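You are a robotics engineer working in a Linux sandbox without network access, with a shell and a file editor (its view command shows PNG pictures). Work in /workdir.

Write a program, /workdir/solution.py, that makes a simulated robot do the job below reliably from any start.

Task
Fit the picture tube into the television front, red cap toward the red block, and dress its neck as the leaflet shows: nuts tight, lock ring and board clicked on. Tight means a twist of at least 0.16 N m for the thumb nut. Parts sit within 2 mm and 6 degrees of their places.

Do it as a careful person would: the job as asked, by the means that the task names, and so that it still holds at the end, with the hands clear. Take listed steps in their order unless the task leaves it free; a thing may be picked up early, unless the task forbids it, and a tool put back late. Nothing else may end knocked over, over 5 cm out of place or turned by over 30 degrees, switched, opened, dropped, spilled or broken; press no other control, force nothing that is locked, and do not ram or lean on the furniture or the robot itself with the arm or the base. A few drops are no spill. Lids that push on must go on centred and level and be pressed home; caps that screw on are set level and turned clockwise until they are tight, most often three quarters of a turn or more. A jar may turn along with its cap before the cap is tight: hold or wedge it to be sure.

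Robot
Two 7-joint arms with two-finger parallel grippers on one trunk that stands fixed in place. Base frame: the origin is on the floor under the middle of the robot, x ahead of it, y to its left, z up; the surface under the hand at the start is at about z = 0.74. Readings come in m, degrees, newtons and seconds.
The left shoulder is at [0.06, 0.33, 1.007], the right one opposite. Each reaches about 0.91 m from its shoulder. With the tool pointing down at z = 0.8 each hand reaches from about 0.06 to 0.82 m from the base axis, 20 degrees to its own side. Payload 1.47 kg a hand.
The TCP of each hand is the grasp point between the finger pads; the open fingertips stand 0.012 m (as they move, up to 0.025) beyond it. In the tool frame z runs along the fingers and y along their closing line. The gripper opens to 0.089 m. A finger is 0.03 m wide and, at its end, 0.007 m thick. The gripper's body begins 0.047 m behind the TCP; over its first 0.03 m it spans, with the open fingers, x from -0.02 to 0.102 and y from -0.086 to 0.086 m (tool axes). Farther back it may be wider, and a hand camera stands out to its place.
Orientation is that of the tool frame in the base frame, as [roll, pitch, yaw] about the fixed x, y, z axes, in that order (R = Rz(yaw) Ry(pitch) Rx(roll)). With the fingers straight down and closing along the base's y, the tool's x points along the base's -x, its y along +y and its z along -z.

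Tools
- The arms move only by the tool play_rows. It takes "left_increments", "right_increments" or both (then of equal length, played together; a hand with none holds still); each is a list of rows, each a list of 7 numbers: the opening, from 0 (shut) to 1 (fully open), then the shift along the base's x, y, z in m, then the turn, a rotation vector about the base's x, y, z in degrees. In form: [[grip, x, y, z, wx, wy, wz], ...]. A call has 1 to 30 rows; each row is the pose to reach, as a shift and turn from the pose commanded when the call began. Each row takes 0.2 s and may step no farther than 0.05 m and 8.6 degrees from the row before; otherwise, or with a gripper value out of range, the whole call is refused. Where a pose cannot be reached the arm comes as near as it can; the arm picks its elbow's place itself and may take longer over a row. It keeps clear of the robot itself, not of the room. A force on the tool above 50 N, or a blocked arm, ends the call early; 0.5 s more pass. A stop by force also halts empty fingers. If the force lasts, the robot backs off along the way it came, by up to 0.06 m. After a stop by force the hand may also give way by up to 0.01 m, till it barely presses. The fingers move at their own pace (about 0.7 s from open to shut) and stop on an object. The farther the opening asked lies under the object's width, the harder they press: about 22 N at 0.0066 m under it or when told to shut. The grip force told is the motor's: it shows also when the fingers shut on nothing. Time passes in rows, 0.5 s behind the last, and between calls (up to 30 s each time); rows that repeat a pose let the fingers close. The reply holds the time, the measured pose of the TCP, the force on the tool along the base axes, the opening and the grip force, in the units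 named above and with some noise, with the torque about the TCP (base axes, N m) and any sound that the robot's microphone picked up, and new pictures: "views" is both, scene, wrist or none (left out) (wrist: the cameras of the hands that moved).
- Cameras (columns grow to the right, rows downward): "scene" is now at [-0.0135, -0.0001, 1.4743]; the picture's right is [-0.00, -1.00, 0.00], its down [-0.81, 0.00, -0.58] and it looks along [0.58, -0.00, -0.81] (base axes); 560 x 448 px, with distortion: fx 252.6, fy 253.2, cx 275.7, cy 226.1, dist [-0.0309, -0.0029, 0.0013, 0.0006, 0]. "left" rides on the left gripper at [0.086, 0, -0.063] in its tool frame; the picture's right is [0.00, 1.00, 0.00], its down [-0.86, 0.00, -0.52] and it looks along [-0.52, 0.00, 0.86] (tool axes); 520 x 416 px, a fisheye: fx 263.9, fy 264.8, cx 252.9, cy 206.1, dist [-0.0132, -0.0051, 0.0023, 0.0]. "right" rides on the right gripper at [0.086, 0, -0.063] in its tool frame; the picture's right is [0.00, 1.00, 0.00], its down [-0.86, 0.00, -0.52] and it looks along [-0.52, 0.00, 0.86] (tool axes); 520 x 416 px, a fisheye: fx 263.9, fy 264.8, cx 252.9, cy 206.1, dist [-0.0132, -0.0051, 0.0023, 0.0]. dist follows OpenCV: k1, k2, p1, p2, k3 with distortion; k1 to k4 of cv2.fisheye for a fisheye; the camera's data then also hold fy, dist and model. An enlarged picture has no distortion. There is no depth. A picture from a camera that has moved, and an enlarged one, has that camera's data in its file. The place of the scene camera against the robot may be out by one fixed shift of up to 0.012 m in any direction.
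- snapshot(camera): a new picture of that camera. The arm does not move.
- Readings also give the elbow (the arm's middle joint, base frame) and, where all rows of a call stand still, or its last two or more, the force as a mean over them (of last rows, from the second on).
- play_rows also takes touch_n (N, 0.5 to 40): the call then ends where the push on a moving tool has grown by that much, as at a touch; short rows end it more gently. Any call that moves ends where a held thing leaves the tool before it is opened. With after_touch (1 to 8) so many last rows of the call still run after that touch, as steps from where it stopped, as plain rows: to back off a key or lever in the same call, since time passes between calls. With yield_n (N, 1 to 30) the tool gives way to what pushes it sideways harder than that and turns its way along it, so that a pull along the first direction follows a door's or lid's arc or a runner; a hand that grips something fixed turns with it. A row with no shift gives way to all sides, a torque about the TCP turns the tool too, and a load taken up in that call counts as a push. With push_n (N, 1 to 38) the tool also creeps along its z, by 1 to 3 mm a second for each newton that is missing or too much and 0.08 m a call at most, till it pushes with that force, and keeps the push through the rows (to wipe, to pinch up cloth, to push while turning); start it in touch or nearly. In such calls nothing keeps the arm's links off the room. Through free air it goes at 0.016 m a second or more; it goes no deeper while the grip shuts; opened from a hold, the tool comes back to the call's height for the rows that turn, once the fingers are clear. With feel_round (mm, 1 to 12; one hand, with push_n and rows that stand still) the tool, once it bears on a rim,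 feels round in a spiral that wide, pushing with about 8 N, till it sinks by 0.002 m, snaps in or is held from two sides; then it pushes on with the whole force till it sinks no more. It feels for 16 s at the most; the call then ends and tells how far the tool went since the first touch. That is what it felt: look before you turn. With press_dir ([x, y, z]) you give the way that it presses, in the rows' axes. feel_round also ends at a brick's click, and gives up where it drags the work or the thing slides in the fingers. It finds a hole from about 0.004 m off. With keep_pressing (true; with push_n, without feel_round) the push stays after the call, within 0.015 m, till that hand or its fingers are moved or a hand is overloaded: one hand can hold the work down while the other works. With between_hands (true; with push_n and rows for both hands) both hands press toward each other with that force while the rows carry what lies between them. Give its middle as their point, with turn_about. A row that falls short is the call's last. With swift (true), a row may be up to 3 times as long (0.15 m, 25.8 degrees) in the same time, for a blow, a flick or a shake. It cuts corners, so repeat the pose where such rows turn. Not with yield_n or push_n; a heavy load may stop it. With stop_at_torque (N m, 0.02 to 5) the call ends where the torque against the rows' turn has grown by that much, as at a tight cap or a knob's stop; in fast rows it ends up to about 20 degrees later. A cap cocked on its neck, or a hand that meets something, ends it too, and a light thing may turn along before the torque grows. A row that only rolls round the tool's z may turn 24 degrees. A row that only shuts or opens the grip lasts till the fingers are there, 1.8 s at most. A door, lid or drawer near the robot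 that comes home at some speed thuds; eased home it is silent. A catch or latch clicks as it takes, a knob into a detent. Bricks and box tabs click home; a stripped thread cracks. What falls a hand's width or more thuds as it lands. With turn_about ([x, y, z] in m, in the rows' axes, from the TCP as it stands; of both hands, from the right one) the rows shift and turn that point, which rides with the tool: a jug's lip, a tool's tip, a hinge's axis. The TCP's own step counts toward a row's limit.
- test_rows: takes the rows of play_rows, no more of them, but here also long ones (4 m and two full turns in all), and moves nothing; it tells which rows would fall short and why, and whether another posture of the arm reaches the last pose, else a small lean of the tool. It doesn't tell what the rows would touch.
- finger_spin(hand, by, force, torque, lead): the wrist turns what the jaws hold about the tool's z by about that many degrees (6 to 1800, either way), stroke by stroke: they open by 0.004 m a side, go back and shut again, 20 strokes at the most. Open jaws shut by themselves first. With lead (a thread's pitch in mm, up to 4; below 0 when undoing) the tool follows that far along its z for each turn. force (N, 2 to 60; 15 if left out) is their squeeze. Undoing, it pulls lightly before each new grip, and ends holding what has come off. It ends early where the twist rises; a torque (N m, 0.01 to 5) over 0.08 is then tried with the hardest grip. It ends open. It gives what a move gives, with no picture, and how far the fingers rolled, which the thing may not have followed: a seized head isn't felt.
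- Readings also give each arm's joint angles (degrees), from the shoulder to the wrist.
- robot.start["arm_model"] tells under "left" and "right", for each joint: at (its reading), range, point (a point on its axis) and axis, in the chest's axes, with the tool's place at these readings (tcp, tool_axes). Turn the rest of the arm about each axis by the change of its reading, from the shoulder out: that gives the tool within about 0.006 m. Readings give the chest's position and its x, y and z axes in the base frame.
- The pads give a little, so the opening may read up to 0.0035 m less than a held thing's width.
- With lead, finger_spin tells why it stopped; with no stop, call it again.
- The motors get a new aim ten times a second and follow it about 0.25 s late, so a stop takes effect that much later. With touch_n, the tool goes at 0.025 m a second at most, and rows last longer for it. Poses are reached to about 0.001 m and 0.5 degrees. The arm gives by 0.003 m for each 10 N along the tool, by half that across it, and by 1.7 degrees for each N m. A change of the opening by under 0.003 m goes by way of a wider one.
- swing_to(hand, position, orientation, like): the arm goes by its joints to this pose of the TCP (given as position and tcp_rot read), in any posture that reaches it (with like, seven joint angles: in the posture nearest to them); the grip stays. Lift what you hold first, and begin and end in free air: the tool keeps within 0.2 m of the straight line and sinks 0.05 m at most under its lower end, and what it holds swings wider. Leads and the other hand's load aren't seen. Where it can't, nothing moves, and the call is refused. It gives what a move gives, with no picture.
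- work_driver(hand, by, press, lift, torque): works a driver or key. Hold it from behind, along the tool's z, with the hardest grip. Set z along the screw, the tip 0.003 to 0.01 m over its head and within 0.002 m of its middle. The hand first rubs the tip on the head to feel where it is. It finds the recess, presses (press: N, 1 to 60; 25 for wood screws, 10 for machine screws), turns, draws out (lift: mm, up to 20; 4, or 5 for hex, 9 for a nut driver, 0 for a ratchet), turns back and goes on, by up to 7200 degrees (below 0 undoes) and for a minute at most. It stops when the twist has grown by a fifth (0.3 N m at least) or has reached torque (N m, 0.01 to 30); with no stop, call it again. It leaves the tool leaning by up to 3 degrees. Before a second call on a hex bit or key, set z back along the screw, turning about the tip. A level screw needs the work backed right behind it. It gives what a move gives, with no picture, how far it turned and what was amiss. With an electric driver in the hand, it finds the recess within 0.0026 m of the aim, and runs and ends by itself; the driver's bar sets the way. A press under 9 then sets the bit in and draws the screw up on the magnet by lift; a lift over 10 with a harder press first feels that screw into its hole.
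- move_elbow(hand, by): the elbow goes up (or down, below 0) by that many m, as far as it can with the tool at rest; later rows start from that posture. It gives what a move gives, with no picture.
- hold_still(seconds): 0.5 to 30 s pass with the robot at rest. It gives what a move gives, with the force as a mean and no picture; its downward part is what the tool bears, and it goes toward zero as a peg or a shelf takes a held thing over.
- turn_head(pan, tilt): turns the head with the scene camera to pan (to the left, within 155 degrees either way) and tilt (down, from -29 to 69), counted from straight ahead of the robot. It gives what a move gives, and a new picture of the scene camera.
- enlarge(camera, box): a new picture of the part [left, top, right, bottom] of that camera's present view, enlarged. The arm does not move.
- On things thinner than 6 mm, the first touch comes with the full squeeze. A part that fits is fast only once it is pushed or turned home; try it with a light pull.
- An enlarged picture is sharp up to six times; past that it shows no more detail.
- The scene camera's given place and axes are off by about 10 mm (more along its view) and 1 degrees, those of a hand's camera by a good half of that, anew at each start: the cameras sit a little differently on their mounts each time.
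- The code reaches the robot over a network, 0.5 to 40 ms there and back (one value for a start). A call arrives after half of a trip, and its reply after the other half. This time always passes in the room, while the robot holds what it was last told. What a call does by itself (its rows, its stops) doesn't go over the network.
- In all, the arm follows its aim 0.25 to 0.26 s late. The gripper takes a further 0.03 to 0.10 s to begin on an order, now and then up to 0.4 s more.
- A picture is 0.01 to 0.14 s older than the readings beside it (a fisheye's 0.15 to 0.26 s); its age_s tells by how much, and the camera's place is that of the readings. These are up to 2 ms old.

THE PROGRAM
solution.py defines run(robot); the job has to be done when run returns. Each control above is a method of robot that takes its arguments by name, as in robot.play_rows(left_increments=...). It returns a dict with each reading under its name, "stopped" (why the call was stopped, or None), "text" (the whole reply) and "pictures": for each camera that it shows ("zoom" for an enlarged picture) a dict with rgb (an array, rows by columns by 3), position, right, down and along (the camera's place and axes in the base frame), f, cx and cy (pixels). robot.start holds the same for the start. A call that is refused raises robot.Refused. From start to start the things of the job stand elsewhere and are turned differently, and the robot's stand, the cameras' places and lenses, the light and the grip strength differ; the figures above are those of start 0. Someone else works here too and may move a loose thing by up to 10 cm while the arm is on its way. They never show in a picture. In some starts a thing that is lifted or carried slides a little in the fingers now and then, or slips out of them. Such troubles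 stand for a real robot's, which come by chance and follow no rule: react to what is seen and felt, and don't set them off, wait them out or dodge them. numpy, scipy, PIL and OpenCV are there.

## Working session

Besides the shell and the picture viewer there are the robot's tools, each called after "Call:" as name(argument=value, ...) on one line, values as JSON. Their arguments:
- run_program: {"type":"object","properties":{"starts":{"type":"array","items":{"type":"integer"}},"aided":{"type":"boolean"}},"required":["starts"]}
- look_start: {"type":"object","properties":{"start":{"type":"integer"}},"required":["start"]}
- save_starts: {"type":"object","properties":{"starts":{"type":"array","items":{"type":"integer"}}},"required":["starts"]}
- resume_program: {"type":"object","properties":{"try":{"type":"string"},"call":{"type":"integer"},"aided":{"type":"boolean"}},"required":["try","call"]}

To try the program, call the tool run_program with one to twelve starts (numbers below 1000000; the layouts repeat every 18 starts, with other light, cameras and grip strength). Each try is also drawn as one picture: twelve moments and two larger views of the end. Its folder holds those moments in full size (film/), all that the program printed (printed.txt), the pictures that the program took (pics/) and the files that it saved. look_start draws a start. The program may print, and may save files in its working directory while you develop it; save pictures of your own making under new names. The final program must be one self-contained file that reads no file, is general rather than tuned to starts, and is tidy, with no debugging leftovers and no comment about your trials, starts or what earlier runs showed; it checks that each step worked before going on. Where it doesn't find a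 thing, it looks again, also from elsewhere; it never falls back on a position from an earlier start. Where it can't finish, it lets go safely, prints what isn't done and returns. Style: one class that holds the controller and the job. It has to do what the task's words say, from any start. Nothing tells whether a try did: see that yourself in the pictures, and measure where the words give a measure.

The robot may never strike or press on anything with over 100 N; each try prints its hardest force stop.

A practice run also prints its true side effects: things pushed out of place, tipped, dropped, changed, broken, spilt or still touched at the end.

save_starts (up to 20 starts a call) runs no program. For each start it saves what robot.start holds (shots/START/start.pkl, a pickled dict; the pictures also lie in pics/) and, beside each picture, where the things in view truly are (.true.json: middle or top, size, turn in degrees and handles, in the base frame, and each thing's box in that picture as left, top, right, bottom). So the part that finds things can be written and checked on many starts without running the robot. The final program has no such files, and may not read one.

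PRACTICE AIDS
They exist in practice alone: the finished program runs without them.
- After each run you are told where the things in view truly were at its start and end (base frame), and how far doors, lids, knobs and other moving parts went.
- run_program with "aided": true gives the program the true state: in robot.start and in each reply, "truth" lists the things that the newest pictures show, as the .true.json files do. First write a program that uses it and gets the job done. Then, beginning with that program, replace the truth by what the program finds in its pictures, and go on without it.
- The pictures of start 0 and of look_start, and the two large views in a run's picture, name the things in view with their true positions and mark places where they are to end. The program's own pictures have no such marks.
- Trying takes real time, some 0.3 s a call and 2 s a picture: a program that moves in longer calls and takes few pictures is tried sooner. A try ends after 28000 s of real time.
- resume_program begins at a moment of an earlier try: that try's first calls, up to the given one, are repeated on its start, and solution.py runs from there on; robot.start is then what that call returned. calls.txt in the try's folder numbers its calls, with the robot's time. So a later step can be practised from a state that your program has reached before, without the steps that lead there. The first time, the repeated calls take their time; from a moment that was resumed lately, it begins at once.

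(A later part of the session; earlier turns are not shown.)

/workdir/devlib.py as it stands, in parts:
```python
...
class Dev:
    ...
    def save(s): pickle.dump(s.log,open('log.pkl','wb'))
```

View /workdir/pics/m.png

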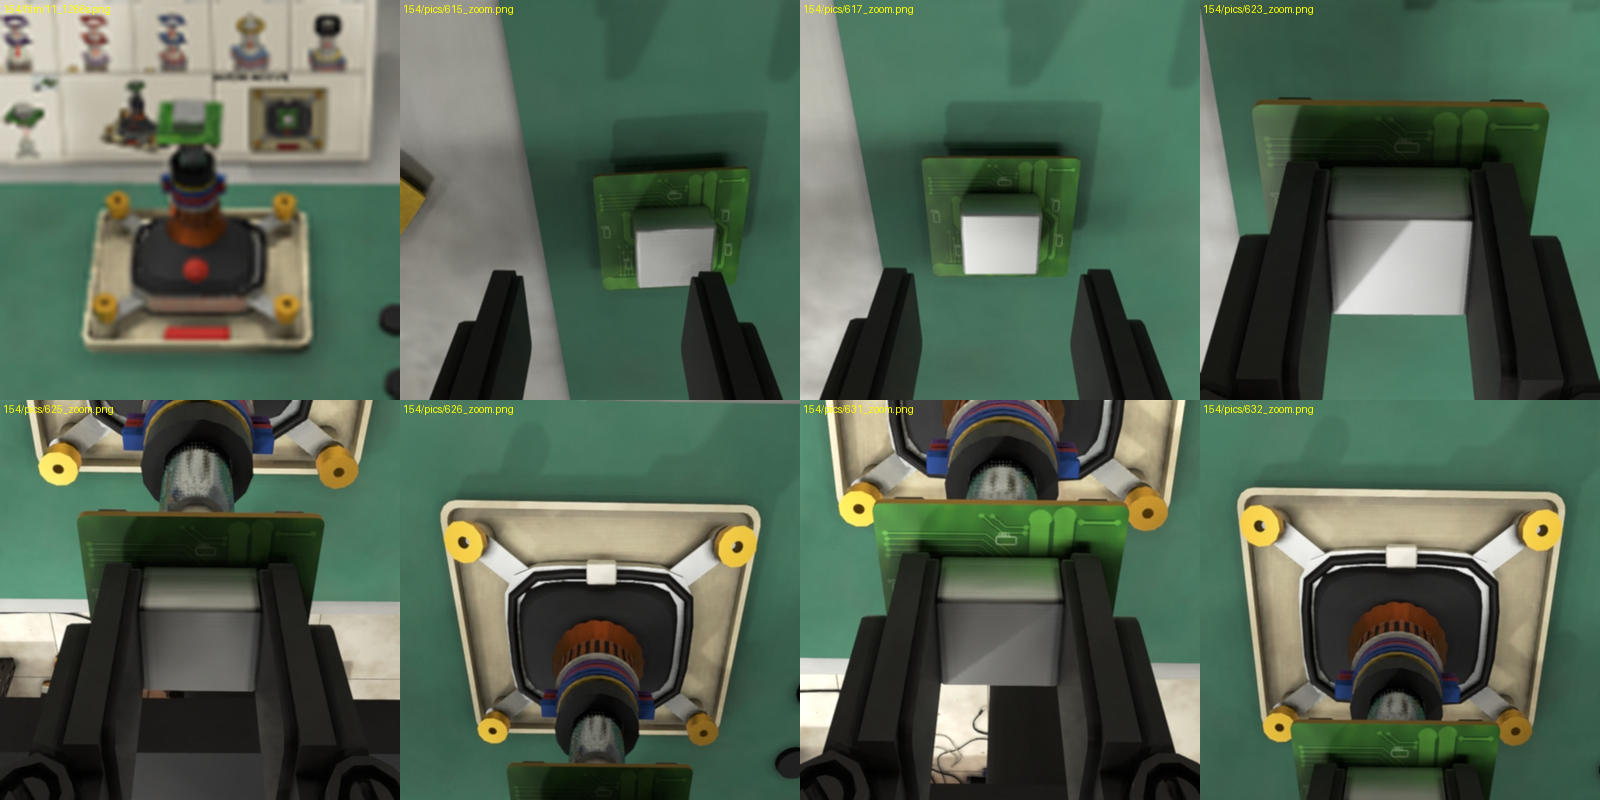

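Call:
run_program(starts=[159,160,161,162,163,164])

```text
start 159: the program ran to its end; ended at 1149 s after 527 calls; force stops 0; side effects: none; picture: runs/049_start159/film.png
truly, at the start (base frame, m): television front middle [0.495, 0.059, 0.764], turned 58.0 degrees; picture tube middle [0.535, 0.325, 0.839], turned -90.0 degrees; degaussing coil middle [0.582, -0.33, 0.755], turned 73.0 degrees; deflection yoke middle [0.563, -0.142, 0.781], turned -166.0 degrees; purple magnet ring middle [0.39, -0.19, 0.756], turned 0.0 degrees; purple magnet ring middle [0.465, -0.26, 0.756], turned 0.0 degrees; red magnet ring middle [0.465, -0.12, 0.756], turned 0.0 degrees; red magnet ring middle [0.39, -0.26, 0.756], turned 0.0 degrees; blue magnet ring middle [0.465, -0.33, 0.756], turned 0.0 degrees; blue magnet ring middle [0.39, -0.12, 0.756], turned 0.0 degrees; spacer ring middle [0.465, -0.19, 0.756], turned -90.0 degrees; thumb nut middle [0.39, 0.415, 0.757], turned -90.0 degrees; thumb nut middle [0.39, 0.355, 0.757], turned -90.0 degrees; thumb nut middle [0.37, 0.308, 0.757], turned -125.0 degrees; thumb nut middle [0.379, 0.253, 0.757], turned -35.0 degrees; lock ring middle [0.39, -0.33, 0.753], turned -90.0 degrees
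truly, at the end (base frame, m): television front middle [0.496, 0.06, 0.764], turned 58.0 degrees; picture tube middle [0.496, 0.06, 0.843], turned 58.0 degrees; degaussing coil middle [0.495, 0.061, 0.789], turned 58.0 degrees; deflection yoke middle [0.495, 0.06, 0.859], turned -154.0 degrees; purple magnet ring middle [0.496, 0.061, 0.869], turned 58.0 degrees; purple magnet ring middle [0.496, 0.061, 0.866], turned 58.0 degrees; red magnet ring middle [0.496, 0.061, 0.872], turned 58.0 degrees; red magnet ring middle [0.496, 0.061, 0.875], turned 58.0 degrees; blue magnet ring middle [0.496, 0.061, 0.881], turned 58.0 degrees; blue magnet ring middle [0.496, 0.061, 0.878], turned 58.0 degrees; spacer ring middle [0.495, 0.061, 0.884], turned -68.0 degrees; thumb nut middle [0.595, 0.094, 0.783], turned -135.0 degrees; thumb nut middle [0.508, -0.044, 0.783], turned 140.0 degrees; thumb nut middle [0.396, 0.026, 0.783], turned 170.0 degrees; thumb nut middle [0.483, 0.165, 0.783], turned -73.0 degrees; lock ring middle [0.496, 0.06, 0.894], turned -62.0 degrees
A thumb nut is tight at 0.33 N m.
A thumb nut is tight at 0.38 N m.
A thumb nut is tight at 0.32 N m.
A thumb nut is tight at 0.41 N m.
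The television is assembled.

start 160: the program ran to its end; ended at 1155 s after 538 calls; force stops 0; side effects: none; picture: runs/049_start160/film.png
truly, at the start (base frame, m): television front middle [0.452, 0.101, 0.764], turned 136.0 degrees; picture tube middle [0.501, 0.364, 0.839], turned -162.0 degrees; degaussing coil middle [0.572, -0.249, 0.755], turned 145.0 degrees; deflection yoke middle [0.535, -0.1, 0.781], turned -90.0 degrees; purple magnet ring middle [0.34, -0.14, 0.756], turned 0.0 degrees; purple magnet ring middle [0.415, -0.21, 0.756], turned 0.0 degrees; red magnet ring middle [0.415, -0.07, 0.756], turned 0.0 degrees; red magnet ring middle [0.34, -0.21, 0.756], turned 0.0 degrees; blue magnet ring middle [0.415, -0.28, 0.756], turned 0.0 degrees; blue magnet ring middle [0.34, -0.07, 0.756], turned 0.0 degrees; spacer ring middle [0.415, -0.14, 0.756], turned -90.0 degrees; thumb nut middle [0.34, 0.465, 0.757], turned -90.0 degrees; thumb nut middle [0.328, 0.405, 0.757], turned -150.0 degrees; thumb nut middle [0.32, 0.346, 0.757], turned 152.0 degrees; thumb nut middle [0.34, 0.285, 0.757], turned -90.0 degrees; lock ring middle [0.34, -0.28, 0.753], turned -90.0 degrees
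truly, at the end (base frame, m): television front middle [0.449, 0.106, 0.764], turned 133.0 degrees; picture tube middle [0.449, 0.106, 0.843], turned 133.0 degrees; degaussing coil middle [0.447, 0.104, 0.789], turned 134.0 degrees; deflection yoke middle [0.449, 0.106, 0.859], turned -90.0 degrees; purple magnet ring middle [0.448, 0.106, 0.866], turned -47.0 degrees; purple magnet ring middle [0.449, 0.106, 0.869], turned 133.0 degrees; red magnet ring middle [0.449, 0.106, 0.872], turned -47.0 degrees; red magnet ring middle [0.449, 0.106, 0.875], turned 133.0 degrees; blue magnet ring middle [0.449, 0.106, 0.881], turned 133.0 degrees; blue magnet ring middle [0.449, 0.106, 0.878], turned -47.0 degrees; spacer ring middle [0.449, 0.106, 0.884], turned -84.0 degrees; thumb nut middle [0.441, 0.211, 0.783], turned -140.0 degrees; thumb nut middle [0.458, 0.001, 0.783], turned 120.0 degrees; thumb nut middle [0.345, 0.12, 0.783], turned 78.0 degrees; thumb nut middle [0.554, 0.092, 0.783], turned -108.0 degrees; lock ring middle [0.449, 0.106, 0.894], turned -46.0 degrees
A thumb nut is tight at 0.32 N m.
A thumb nut is tight at 0.26 N m.
A thumb nut is tight at 0.31 N m.
A thumb nut is tight at 0.31 N m.
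The television is assembled.

start 161: the program ran to its end; ended at 1132 s after 531 calls; force stops 0; side effects: none; picture: runs/049_start161/film.png
truly, at the start (base frame, m): television front middle [0.507, 0.169, 0.764], turned -90.0 degrees; picture tube middle [0.527, 0.429, 0.839], turned -90.0 degrees; degaussing coil middle [0.646, -0.24, 0.753], turned 86.0 degrees; deflection yoke middle [0.553, -0.009, 0.781], turned 28.0 degrees; purple magnet ring middle [0.382, -0.085, 0.756], turned 0.0 degrees; purple magnet ring middle [0.457, -0.156, 0.756], turned 0.0 degrees; red magnet ring middle [0.457, -0.016, 0.756], turned 0.0 degrees; red magnet ring middle [0.382, -0.155, 0.756], turned 0.0 degrees; blue magnet ring middle [0.457, -0.226, 0.756], turned 0.0 degrees; blue magnet ring middle [0.382, -0.015, 0.756], turned 0.0 degrees; spacer ring middle [0.457, -0.086, 0.756], turned -90.0 degrees; thumb nut middle [0.382, 0.52, 0.757], turned -90.0 degrees; thumb nut middle [0.382, 0.46, 0.757], turned -90.0 degrees; thumb nut middle [0.382, 0.4, 0.757], turned -90.0 degrees; thumb nut middle [0.363, 0.344, 0.757], turned -142.0 degrees; lock ring middle [0.382, -0.225, 0.753], turned -90.0 degrees
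truly, at the end (base frame, m): television front middle [0.506, 0.168, 0.764], turned -91.0 degrees; picture tube middle [0.505, 0.168, 0.843], turned -91.0 degrees; degaussing coil middle [0.507, 0.169, 0.789], turned -90.0 degrees; deflection yoke middle [0.505, 0.168, 0.859], turned 58.0 degrees; purple magnet ring middle [0.505, 0.168, 0.869], turned -91.0 degrees; purple magnet ring middle [0.505, 0.168, 0.866], turned -91.0 degrees; red magnet ring middle [0.506, 0.168, 0.872], turned -90.0 degrees; red magnet ring middle [0.506, 0.168, 0.875], turned -92.0 degrees; blue magnet ring middle [0.506, 0.168, 0.878], turned -91.0 degrees; blue magnet ring middle [0.506, 0.168, 0.881], turned -91.0 degrees; spacer ring middle [0.506, 0.168, 0.884], turned -60.0 degrees; thumb nut middle [0.441, 0.251, 0.783], turned -152.0 degrees; thumb nut middle [0.439, 0.087, 0.783], turned 114.0 degrees; thumb nut middle [0.571, 0.086, 0.783], turned -159.0 degrees; thumb nut middle [0.573, 0.25, 0.783], turned 172.0 degrees; lock ring middle [0.505, 0.168, 0.894], turned -61.0 degrees
A thumb nut is tight at 0.25 N m.
A thumb nut is tight at 0.30 N m.
A thumb nut is tight at 0.29 N m.
A thumb nut is tight at 0.22 N m.
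The television is assembled.

start 162: the program ran to its end; ended at 1123 s after 529 calls; force stops 0; side effects: none; picture: runs/049_start162/film.png
truly, at the start (base frame, m): television front middle [0.448, 0.053, 0.764], turned 86.0 degrees; picture tube middle [0.477, 0.294, 0.839], turned -89.0 degrees; degaussing coil middle [0.567, -0.338, 0.755], turned -153.0 degrees; deflection yoke middle [0.517, -0.2, 0.781], turned 149.0 degrees; purple magnet ring middle [0.338, -0.223, 0.756], turned 1.0 degrees; purple magnet ring middle [0.413, -0.292, 0.756], turned 1.0 degrees; red magnet ring middle [0.412, -0.152, 0.756], turned 1.0 degrees; red magnet ring middle [0.338, -0.293, 0.756], turned 1.0 degrees; blue magnet ring middle [0.414, -0.362, 0.756], turned 1.0 degrees; blue magnet ring middle [0.337, -0.153, 0.756], turned 1.0 degrees; spacer ring middle [0.413, -0.222, 0.756], turned -89.0 degrees; thumb nut middle [0.349, 0.373, 0.757], turned 25.0 degrees; thumb nut middle [0.332, 0.322, 0.757], turned -89.0 degrees; thumb nut middle [0.333, 0.262, 0.757], turned -89.0 degrees; thumb nut middle [0.333, 0.202, 0.757], turned -89.0 degrees; lock ring middle [0.329, -0.374, 0.753], turned 170.0 degrees
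truly, at the end (base frame, m): television front middle [0.448, 0.054, 0.764], turned 85.0 degrees; picture tube middle [0.448, 0.054, 0.843], turned 85.0 degrees; degaussing coil middle [0.446, 0.054, 0.789], turned 85.0 degrees; deflection yoke middle [0.448, 0.054, 0.859], turned 174.0 degrees; purple magnet ring middle [0.448, 0.054, 0.866], turned 85.0 degrees; purple magnet ring middle [0.448, 0.054, 0.869], turned 85.0 degrees; red magnet ring middle [0.448, 0.054, 0.872], turned 84.0 degrees; red magnet ring middle [0.448, 0.054, 0.875], turned 85.0 degrees; blue magnet ring middle [0.448, 0.054, 0.881], turned 85.0 degrees; blue magnet ring middle [0.448, 0.054, 0.878], turned 85.0 degrees; spacer ring middle [0.448, 0.054, 0.884], turned -64.0 degrees; thumb nut middle [0.521, 0.13, 0.783], turned -12.0 degrees; thumb nut middle [0.506, -0.033, 0.783], turned -108.0 degrees; thumb nut middle [0.39, 0.142, 0.783], turned -143.0 degrees; thumb nut middle [0.374, -0.021, 0.783], turned 165.0 degrees; lock ring middle [0.448, 0.054, 0.894], turned -135.0 degrees
A thumb nut is tight at 0.30 N m.
A thumb nut is tight at 0.25 N m.
A thumb nut is tight at 0.32 N m.
A thumb nut is tight at 0.27 N m.
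The television is assembled.

start 163: the program ran to its end; ended at 1178 s after 572 calls; force stops 0; side effects: none; picture: runs/049_start163/film.png
truly, at the start (base frame, m): television front middle [0.565, 0.015, 0.764], turned -90.0 degrees; picture tube middle [0.585, 0.275, 0.839], turned -90.0 degrees; degaussing coil middle [0.651, -0.388, 0.755], turned -147.0 degrees; deflection yoke middle [0.679, -0.166, 0.781], turned 174.0 degrees; purple magnet ring middle [0.44, -0.24, 0.756], turned 0.0 degrees; purple magnet ring middle [0.515, -0.31, 0.756], turned 0.0 degrees; red magnet ring middle [0.515, -0.17, 0.756], turned 0.0 degrees; red magnet ring middle [0.44, -0.31, 0.756], turned 0.0 degrees; blue magnet ring middle [0.515, -0.38, 0.756], turned 0.0 degrees; blue magnet ring middle [0.44, -0.17, 0.756], turned 0.0 degrees; spacer ring middle [0.515, -0.24, 0.756], turned -90.0 degrees; thumb nut middle [0.423, 0.355, 0.757], turned 41.0 degrees; thumb nut middle [0.44, 0.305, 0.757], turned -90.0 degrees; thumb nut middle [0.438, 0.259, 0.757], turned -81.0 degrees; thumb nut middle [0.44, 0.185, 0.757], turned -90.0 degrees; lock ring middle [0.44, -0.38, 0.753], turned -90.0 degrees
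truly, at the end (base frame, m): television front middle [0.565, 0.015, 0.764], turned -90.0 degrees; picture tube middle [0.565, 0.014, 0.843], turned -90.0 degrees; degaussing coil middle [0.567, 0.014, 0.789], turned -90.0 degrees; deflection yoke middle [0.566, 0.014, 0.859], turned -167.0 degrees; purple magnet ring middle [0.566, 0.014, 0.869], turned 89.0 degrees; purple magnet ring middle [0.565, 0.015, 0.866], turned 90.0 degrees; red magnet ring middle [0.565, 0.014, 0.875], turned 90.0 degrees; red magnet ring middle [0.566, 0.014, 0.872], turned 89.0 degrees; blue magnet ring middle [0.565, 0.014, 0.878], turned 90.0 degrees; blue magnet ring middle [0.565, 0.014, 0.881], turned 90.0 degrees; spacer ring middle [0.566, 0.014, 0.884], turned -98.0 degrees; thumb nut middle [0.499, 0.097, 0.783], turned -3.0 degrees; thumb nut middle [0.631, -0.067, 0.783], turned 145.0 degrees; thumb nut middle [0.631, 0.097, 0.783], turned -97.0 degrees; thumb nut middle [0.499, -0.067, 0.783], turned 178.0 degrees; lock ring middle [0.565, 0.014, 0.894], turned -52.0 degrees
A thumb nut is tight at 0.24 N m.
A thumb nut is tight at 0.30 N m.
A thumb nut is tight at 0.29 N m.
A thumb nut is tight at 0.23 N m.
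The television is assembled.

start 164: the program ran to its end; ended at 1222 s after 585 calls; force stops 0; side effects: none; picture: runs/049_start164/film.png
truly, at the start (base frame, m): television front middle [0.515, 0.065, 0.764], turned -90.0 degrees; picture tube middle [0.535, 0.325, 0.839], turned -90.0 degrees; degaussing coil middle [0.574, -0.403, 0.754], turned -88.0 degrees; deflection yoke middle [0.577, -0.102, 0.781], turned 71.0 degrees; purple magnet ring middle [0.39, -0.19, 0.756], turned 0.0 degrees; purple magnet ring middle [0.465, -0.26, 0.756], turned 0.0 degrees; red magnet ring middle [0.465, -0.12, 0.756], turned 0.0 degrees; red magnet ring middle [0.39, -0.26, 0.756], turned 0.0 degrees; blue magnet ring middle [0.465, -0.33, 0.756], turned 0.0 degrees; blue magnet ring middle [0.39, -0.12, 0.756], turned 0.0 degrees; spacer ring middle [0.465, -0.19, 0.756], turned -90.0 degrees; thumb nut middle [0.39, 0.415, 0.757], turned -90.0 degrees; thumb nut middle [0.39, 0.355, 0.757], turned -90.0 degrees; thumb nut middle [0.39, 0.295, 0.757], turned -90.0 degrees; thumb nut middle [0.382, 0.216, 0.757], turned -24.0 degrees; lock ring middle [0.39, -0.33, 0.753], turned -90.0 degrees
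truly, at the end (base frame, m): television front middle [0.516, 0.065, 0.764], turned -90.0 degrees; picture tube middle [0.515, 0.065, 0.843], turned -90.0 degrees; degaussing coil middle [0.517, 0.065, 0.789], turned -91.0 degrees; deflection yoke middle [0.516, 0.065, 0.859], turned 92.0 degrees; purple magnet ring middle [0.515, 0.065, 0.869], turned 90.0 degrees; purple magnet ring middle [0.515, 0.066, 0.866], turned 90.0 degrees; red magnet ring middle [0.516, 0.065, 0.875], turned 90.0 degrees; red magnet ring middle [0.516, 0.065, 0.872], turned 90.0 degrees; blue magnet ring middle [0.516, 0.065, 0.881], turned 90.0 degrees; blue magnet ring middle [0.516, 0.065, 0.878], turned 90.0 degrees; spacer ring middle [0.515, 0.065, 0.884], turned -67.0 degrees; thumb nut middle [0.45, -0.017, 0.783], turned 144.0 degrees; thumb nut middle [0.582, 0.147, 0.783], turned -100.0 degrees; thumb nut middle [0.45, 0.147, 0.783], turned -122.0 degrees; thumb nut middle [0.582, -0.017, 0.783], turned -66.0 degrees; lock ring middle [0.515, 0.065, 0.894], turned -54.0 degrees
A thumb nut is tight at 0.25 N m.
A thumb nut is tight at 0.22 N m.
A thumb nut is tight at 0.29 N m.
A thumb nut is tight at 0.27 N m.
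The television is assembled.
```

```bash
cd /workdir && grep -n -i -A8 "^COIL\|def coil" src/20_parts.py | head -40; for d in runs/049_start*; do echo $d $(grep turn_head $d/calls.txt | tr '\n' '|'); done; python - <<'E'
import glob
from PIL import Image, ImageDraw
runs=sorted(glob.glob('runs/049_start*'))
W=Image.new('RGB',(3*540,2*390))
for k,r in enumerate(runs):
    im=Image.open(glob.glob(r+'/film/11_*.png')[0]).convert('RGB')
    w,h=im.size
    c=im.crop((int(w*0.22),int(h*0.15),int(w*0.78),int(h*0.8))).resize((540,390),Image.LANCZOS)
    ImageDraw.Draw(c).text((3,3),r[-3:],fill=(255,255,0))
    W.paste(c,((k%3)*540,(k//3)*390))
W.save('pics/ends.png')
E
cmp solution.py /tmp/final_047.py && echo unchanged; grep -nE "open\(|pickle|truth|note_|imwrite|\.save\(|^class |^def |^import|^from" solution.py
```

```text
78:COIL = part("coil",
79-            [mirrored(path(way, 3.5, radius=-3.12)) for way in (WIRE, WIRE[::-1])]
80-            + [sides(8.9, 5.9, 1.5, 17.3, step=2) + [0, 50.4, 0, 0, 0, 0, 0, 0]],
81-            [("dark", mirrored(path(WIRE, 3.5))), ("pale", spots(17.3, (0, 50), (5, 50), (-5, 50)))], 360,
82-            width=18.2, hold=(0, 58, 8.5), yaws=(90, 270), leans=(0, 7, -8, 9, 11, -16, 16, -24, 24),
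83-            entry=NECK_TOP + 1, play=26.0, standoff=140.0)
84-YOKE = part("yoke", [arc(14.15, 67.1, step=2), hole(11.6, 68, step=2), arc(22.45, 40, 37, step=2),
85-                     shank(14.25, 44, 66), arc(28.2, 0.3)],
86-            [("copper", arc(26, 7)), ("pale", arc(18.5, 40))], 0, solids=[(13.8, 67), (22, 37)],
runs/049_start159 4 15.0 s turn_head|
runs/049_start160 3 13.4 s turn_head|
runs/049_start161 4 15.6 s turn_head|48 105.3 s turn_head|
runs/049_start162 4 15.3 s turn_head|
runs/049_start163 4 15.2 s turn_head|
runs/049_start164 4 14.7 s turn_head|
unchanged
6:from contextlib import suppress
7:from functools import cache
8:from itertools import chain, islice, pairwise, product
9:from types import SimpleNamespace
11:import cv2
12:import numpy as np
13:from scipy.spatial.transform import Rotation
23:def frame(x=0.0, y=0.0, z=0.0, yaw=0.0, pitch=0.0, roll=0.0):
30:def shifted(pose, x=0.0, y=0.0, z=0.0):
36:def apply(pose, points):
40:def wrap(angle):
44:def heading(vector):
48:def tilt(pose):
52:def turn_vector(pose):
56:def gap(pose, other):
61:def between(start, goal, step=40.0, turn=8.0, spin=None):
80:def finger_length(opening):
85:def camera_pose(picture):
91:def unit(vectors):
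95:def line(start, end, top, bottom=None, radius=0.0, step=4.0):
108:def arc(radius, top, bottom=None, centre=(0, 0), span=(0, 360), step=3.0):
120:def hole(radius, top, bottom=None, centre=(0, 0), step=3.0):
124:def sides(half_x, half_y, corner, top, bottom=None, inward=False, step=4.0):
132:def shank(radius, bottom, top):
137:def mirrored(rows):
142:def path(corners, top, bottom=None, radius=0.0, step=4.0):
146:def spots(top, *places):
150:def project(view, points):
155:def sample(image, pixels):
160:def disc(radius):
164:def nudged(pose, change):
171:def solve(errors, axes, rounds=5):
182:def part(name, edges, paint, symmetry, solids=(), girths=(), **handling):
208:def magnet(colour):
216:def on_neck(kind, height):
306:class TelevisionAssembler:
1589:def run(robot):
```

View /workdir/pics/ends.png

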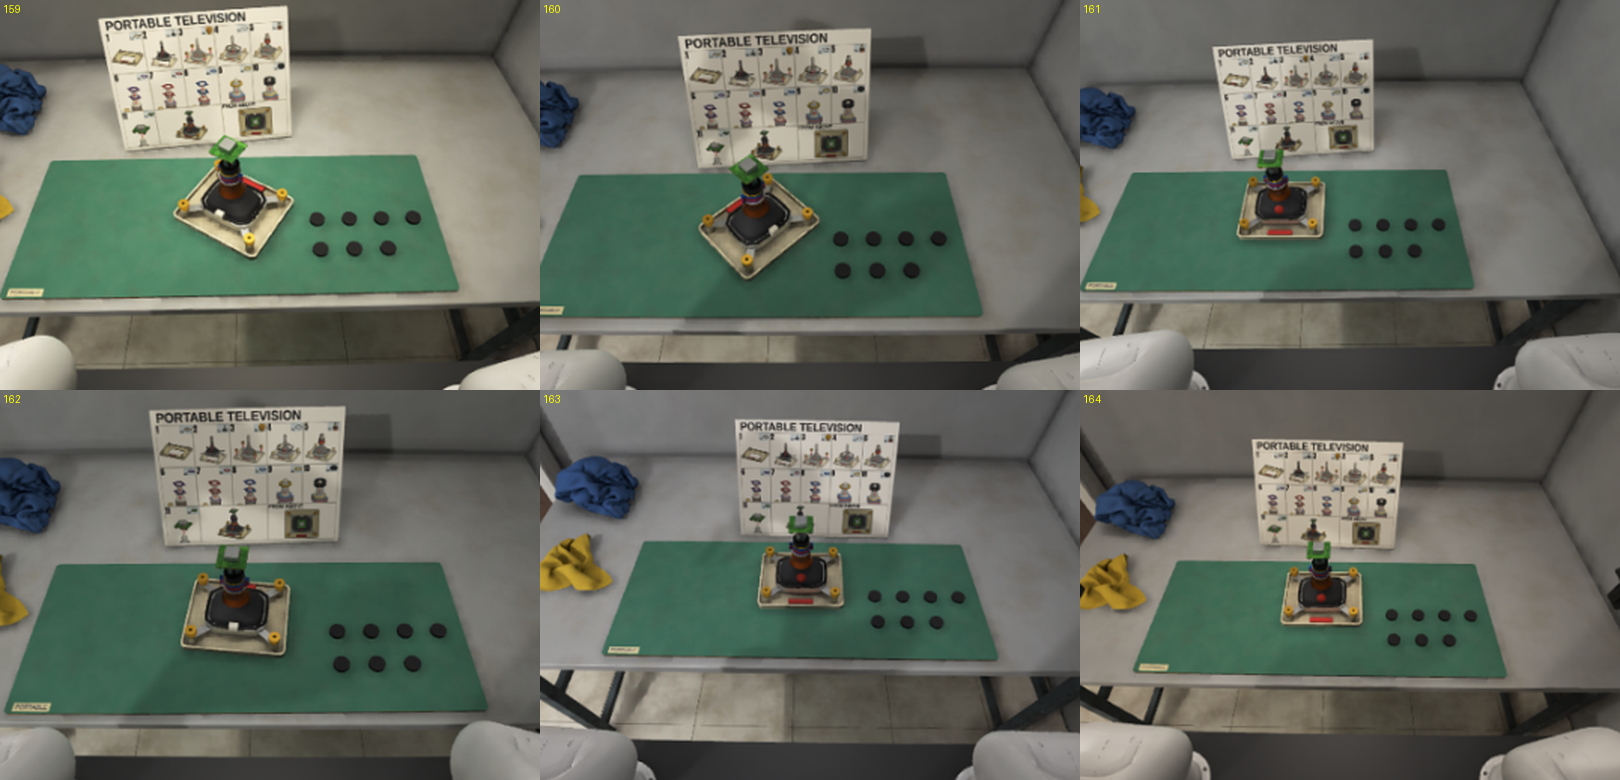

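```bash
cd /workdir && for d in runs/04[789]_start*; do echo -n "${d: -3} enl=$(grep -c enlarge $d/calls.txt) "; awk '{print $4}' $d/calls.txt | grep -v move_elbow | tail -n +40 | uniq -c | awk '{if($2=="enlarge") printf "%s", substr("EEEEEEEE",1,$1); else if($2=="turn_head") printf "H"; else printf "%d", $1}'; echo; done
```

```text
147 enl=82 E1E7EE5E1E1E7EE39E6EE64E6EE43E6EE47E1E2E5E7E5E1EE7E2E6EE6E1E8EE6E1E8EE6E1E8EE6E1E8EE6E1E8EE6E1E8EE6E1E8EE5E1E1E6EE8E5E1EE6
148 enl=99 1E1E7EE5E1E7EE42E6EE4EE61E6EE46E1E1E7EE51E1E2E5E7E5E1EE7E1E6EE6E1E8EE6E1E8EE6E1E8EE6E1E8EE6E1E8EE6E1E8EE4EE6E1E1E8EE4EE5E1E4E2E2E1HEEEEEE2E6EE7E5E1EE6
149 enl=83 E1E7EE5E1E1E6EE42E6EE86E6EE49E6EE47E1E3E5E7E5E1EE7E1EE1E6EE6E1E8EE6E1E8EE6E1E8EE6E1E8EE6E1E8EE6E2E8EE6E1E8EE5E1E6EE8E5E2EE6
150 enl=106 E1E1HEEEEEE1E7EE5E1E6EE40E6EE83E6EE51E6EE57E1E2E5E1EE7E1EE1E7EEE7E2E2E2E12E2E2E1E6EE5E6E6EE4EE6E1E8EE4EE6E1E8EE6E1E8EE6E1E8EE6E1E8EE6E1E8EE6E1E8EE5E1E6EE8E5E2EE6
151 enl=82 E1E7EE5E1E6EE40E6EE4EE79E6EE39E6EE83E1E1E5E1EE7E1E6EE6E1E8EE6E1E8EE6E1E8EE6E1E8EE6E1E8EE6E1E8EE6E1E8EE6E1E6EE7E5E1EE5EE6
152 enl=111 1E1E1HEEEEEE1E7EEE5E1E6EE40E1E6EE58E6EE46E2E2E2E12E2E2E1E1E6EE48E1E1E8E5E1EE7E3E2E2E1E2E2E2E1E1E2E2E2E11E2E2E1E6EE6E1E8EE6E1E8EE6E1E8EE6E1E8EE6E1E8EE6E1E8EE6E1E8EE5E1E6EE8E5E1EE6
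153 enl=148 E1E7EE5E1E6EE41E6EE77E2E2E2E1E6EE43E6EE45E1E2E5E2EE7E1EE1E7EEE7E1E2E2E2E1E6EE6E1E8EE6E1E8EE6E1E8EE6E1E8EE6E1E8EE6E1E8EE6E1E8EE5E1E10HEEEEEE1E3E2E2E16E2E2E12E2E2E15E2E2E15E2E2E17E2E2E17E2E2E14HEEEEEE2E2E2E1E1E1E1E2E1E1E1E1E1E1E4E2E2E12E2E2E1E6EE8E5E1EE6
154 enl=95 E1E7E6E7EE5E1E3E6EEE4EEE47E6EE60E6EE4EE46E1E6EE47E1E2E5E7E5E1EE7E2E6EE6E1E8EE6E3E8EE6E2E8EE6E3E8EE6E2E8EE6E3E8EE4EE5E1E8EE5E2E6EE8E1E5E1EE4EE6
155 enl=79 E1E7EE5E1E7EE39E1E6EE61E6EE46E6EE43E1E2E5E2EE7E1E6EE6E1E8EE6E1E8EE6E1E8EE6E1E8EE6E1E8EE6E1E8EE5E1E8EE5E1E6EE8E5E1EE6
156 enl=81 E1E7EE5E1E1E7EE41E6EE87E6EE44E6EE49E1E2E5E8E5E1EE7E1E6EE6E2E8EE6E1E8EE6E1E8EE6E1E8EE6E1E8EE6E1E8EE6E1E8EE5E1E6EE8E5E2EE6
157 enl=90 E1E1HEEEEEE1E7EE5E1E6EE45E6EE52E6EE44E6EE53E1E2E5E1EE7E1E1E2E2E2E1E6EE6E1E8EE6E1E8EE6E1E8EE6E1E8EE6E1E8EE6E1E8EE6E1E8EE5E1E6EE8E5E1EE6
158 enl=93 E1E7EE5E1E7EE37E6EE87E2E2E2E13E2E2E13E2E2E1E6EE46E6EE50E1E2E5E1EE7E1EE2E2E2E1E6EE6E1E8EE6E1E8EE6E1E8EE6E1E8EE6E1E8EE6E1E8EE6E1E8EE5E1E6EE8E5E1EE6
159 enl=84 E1E8EE5E3E6EE44E7EE47E6EE52E6EE41E1E2E5E7E7E1E5E1EE7E1EE1E6EE6E1E8EE6E1E8EE6E1E8EE6E1E8EE6E1E8EE6E1E8EE6E1E8EE5E1E6EE8E5E2EE6
160 enl=84 E1E7EE5E1E6EE65E6EE44E7EE43E6EE51E1E2E5E6E5E1EE7E1E3E2E2E1E6EE6E1E8EE6E1E9EE6E2E8EE6E1E9EE6E2E8EE6E1E9EE6E1E8EE5E1E6EE8E5E2EE6
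161 enl=92 E1E1HEEEEEE1E7EE5E1E1E6EE39E6EE4EE54E6EE44E7EE50E1E2E5E6E5E1EE7E1E6EE6E1E8EE6E1E8EE6E1E8EE6E1E8EE6E1E8EE6E1E8EE6E1E8EE4EE5E1E6EE7E5E1EE6
162 enl=85 E1E8EE5E1E6EE77E6EE37E2E2E2E1E6EE44E1E6EE44E1E2E5E2EE7E1E6EE6E1E8EE6E1E8EE6E1E8EE6E1E8EE6E1E8EE6E1EE1E8EE6E1E8EE6E1E6EE7E5E2EE6
163 enl=91 E1E7EE5E1E7EE45E6EE88E6EE43E6EE42E1E2E5E1EE7E1E3E2E2E1E6EE6E1E8EE6E1E8EE6E1E8EE6E1E8EE6E1E8EE6E1E8EE6E1E8E6E1E1E8EE5E1E2E2E2E1E6EE8E1E5E1EE6
164 enl=94 1E1E7EE5E1E6EE42E6EE87E6EE45E6EE52E1E2E5E1EE7E1EE1E7EEE7E1E2E2E2E1E6EE6E1E8EE6E1E8EE6E1E8EE6E1EE8EE6E1E8EE6E1E8EE6E1E8EE6E1E8EE5E1E6EE8E5E1EE6
```

```bash
cd /workdir && python - <<'E'
import glob,re
from PIL import Image, ImageDraw
items=[]
for r in sorted(glob.glob('runs/04[789]_start*')):
    calls=[l.split() for l in open(r+'/calls.txt') if l.strip()]
    calls=[c for c in calls if c[3]!='move_elbow']
    zs=sorted(glob.glob(r+'/pics/*_zoom.png'))
    s=''.join('E' if c[3]=='enlarge' else 'p' for c in calls)
    assert s.count('E')==len(zs),(r,s.count('E'),len(zs))
    for m in re.finditer('ppEppEppE',s):
        i=s[:m.start()].count('E'); t=float(calls[m.start()][1])
        if t<100 or (r.endswith('153') and t>1100): continue
        items+= [(f'{r[-3:]} before {t:.0f}s',zs[i-1]),(f'{r[-3:]} {t:.0f}s',zs[i])]
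print(len(items))
cols=8; S=200
W=Image.new('RGB',(cols*S,((len(items)+cols-1)//cols)*S))
for k,(n,f) in enumerate(items):
    im=Image.open(f).convert('RGB').resize((S,S),Image.LANCZOS); ImageDraw.Draw(im).text((3,3),n,fill=(255,255,0))
    W.paste(im,((k%cols)*S,(k//cols)*S))
W.save('pics/m.png')
E
```

```text
42
```

View /workdir/pics/m.png

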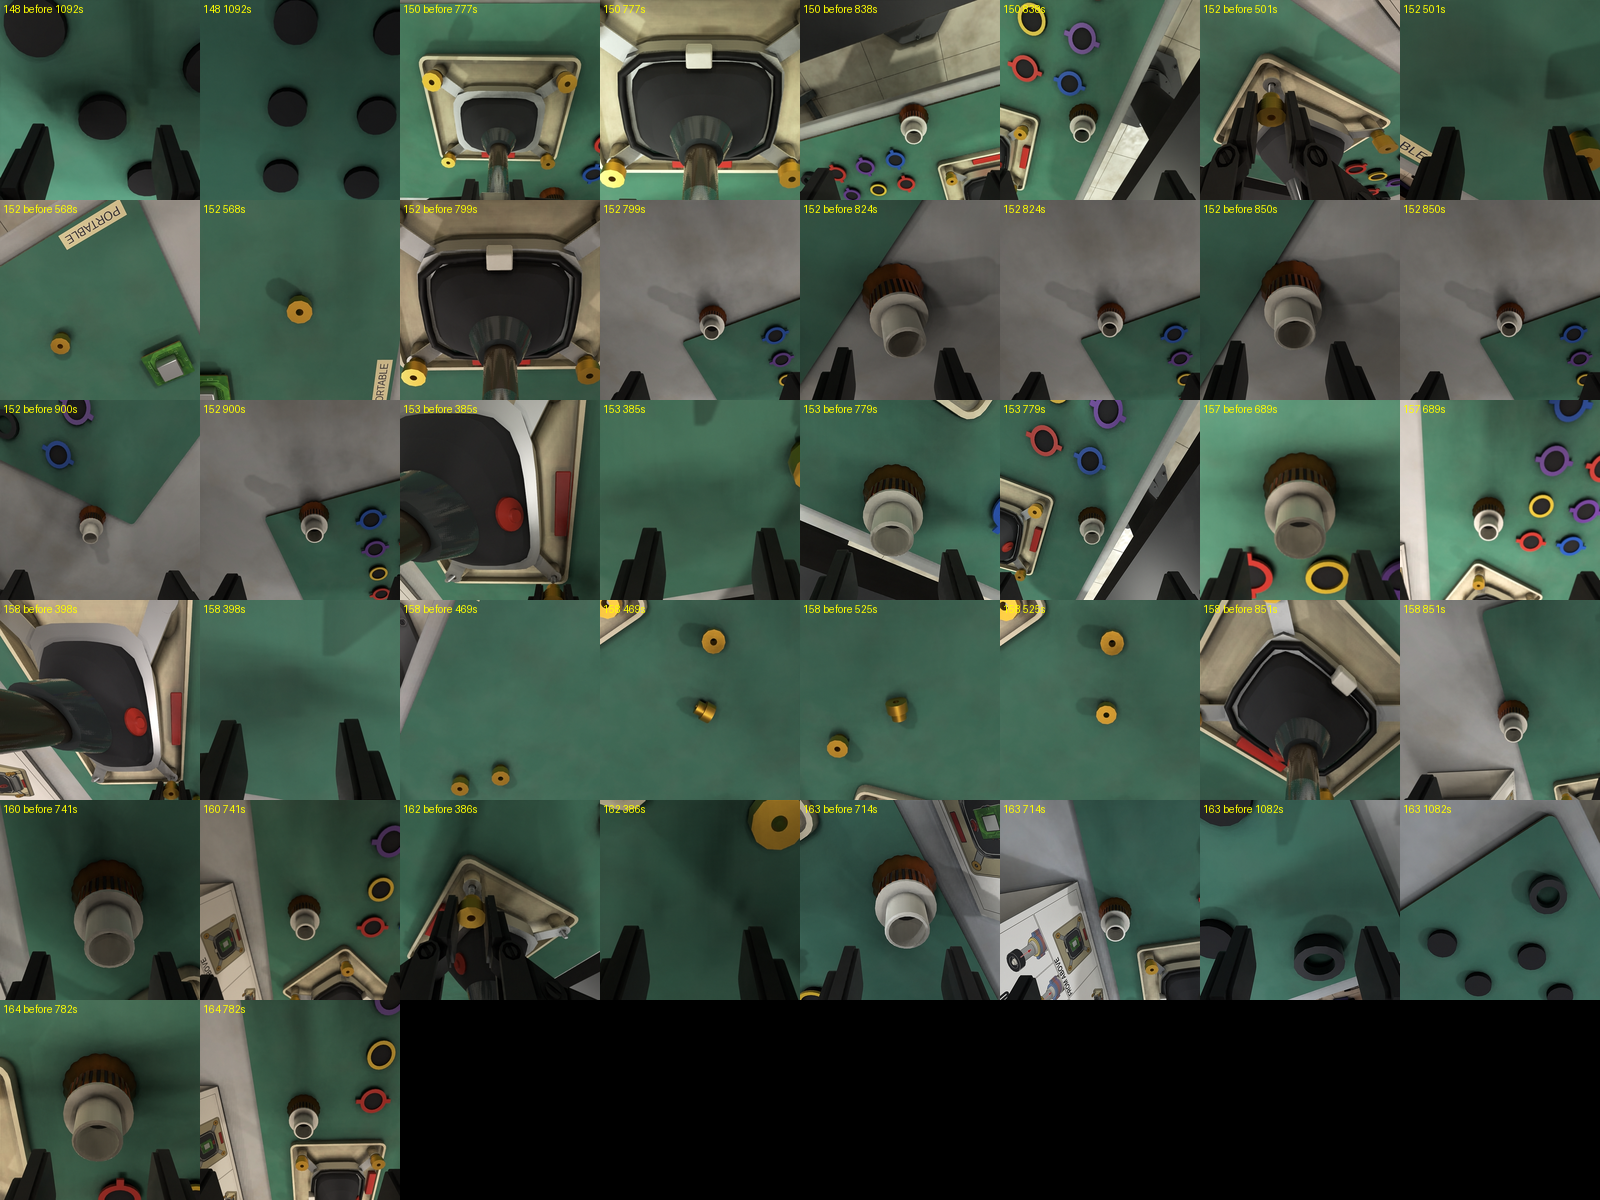

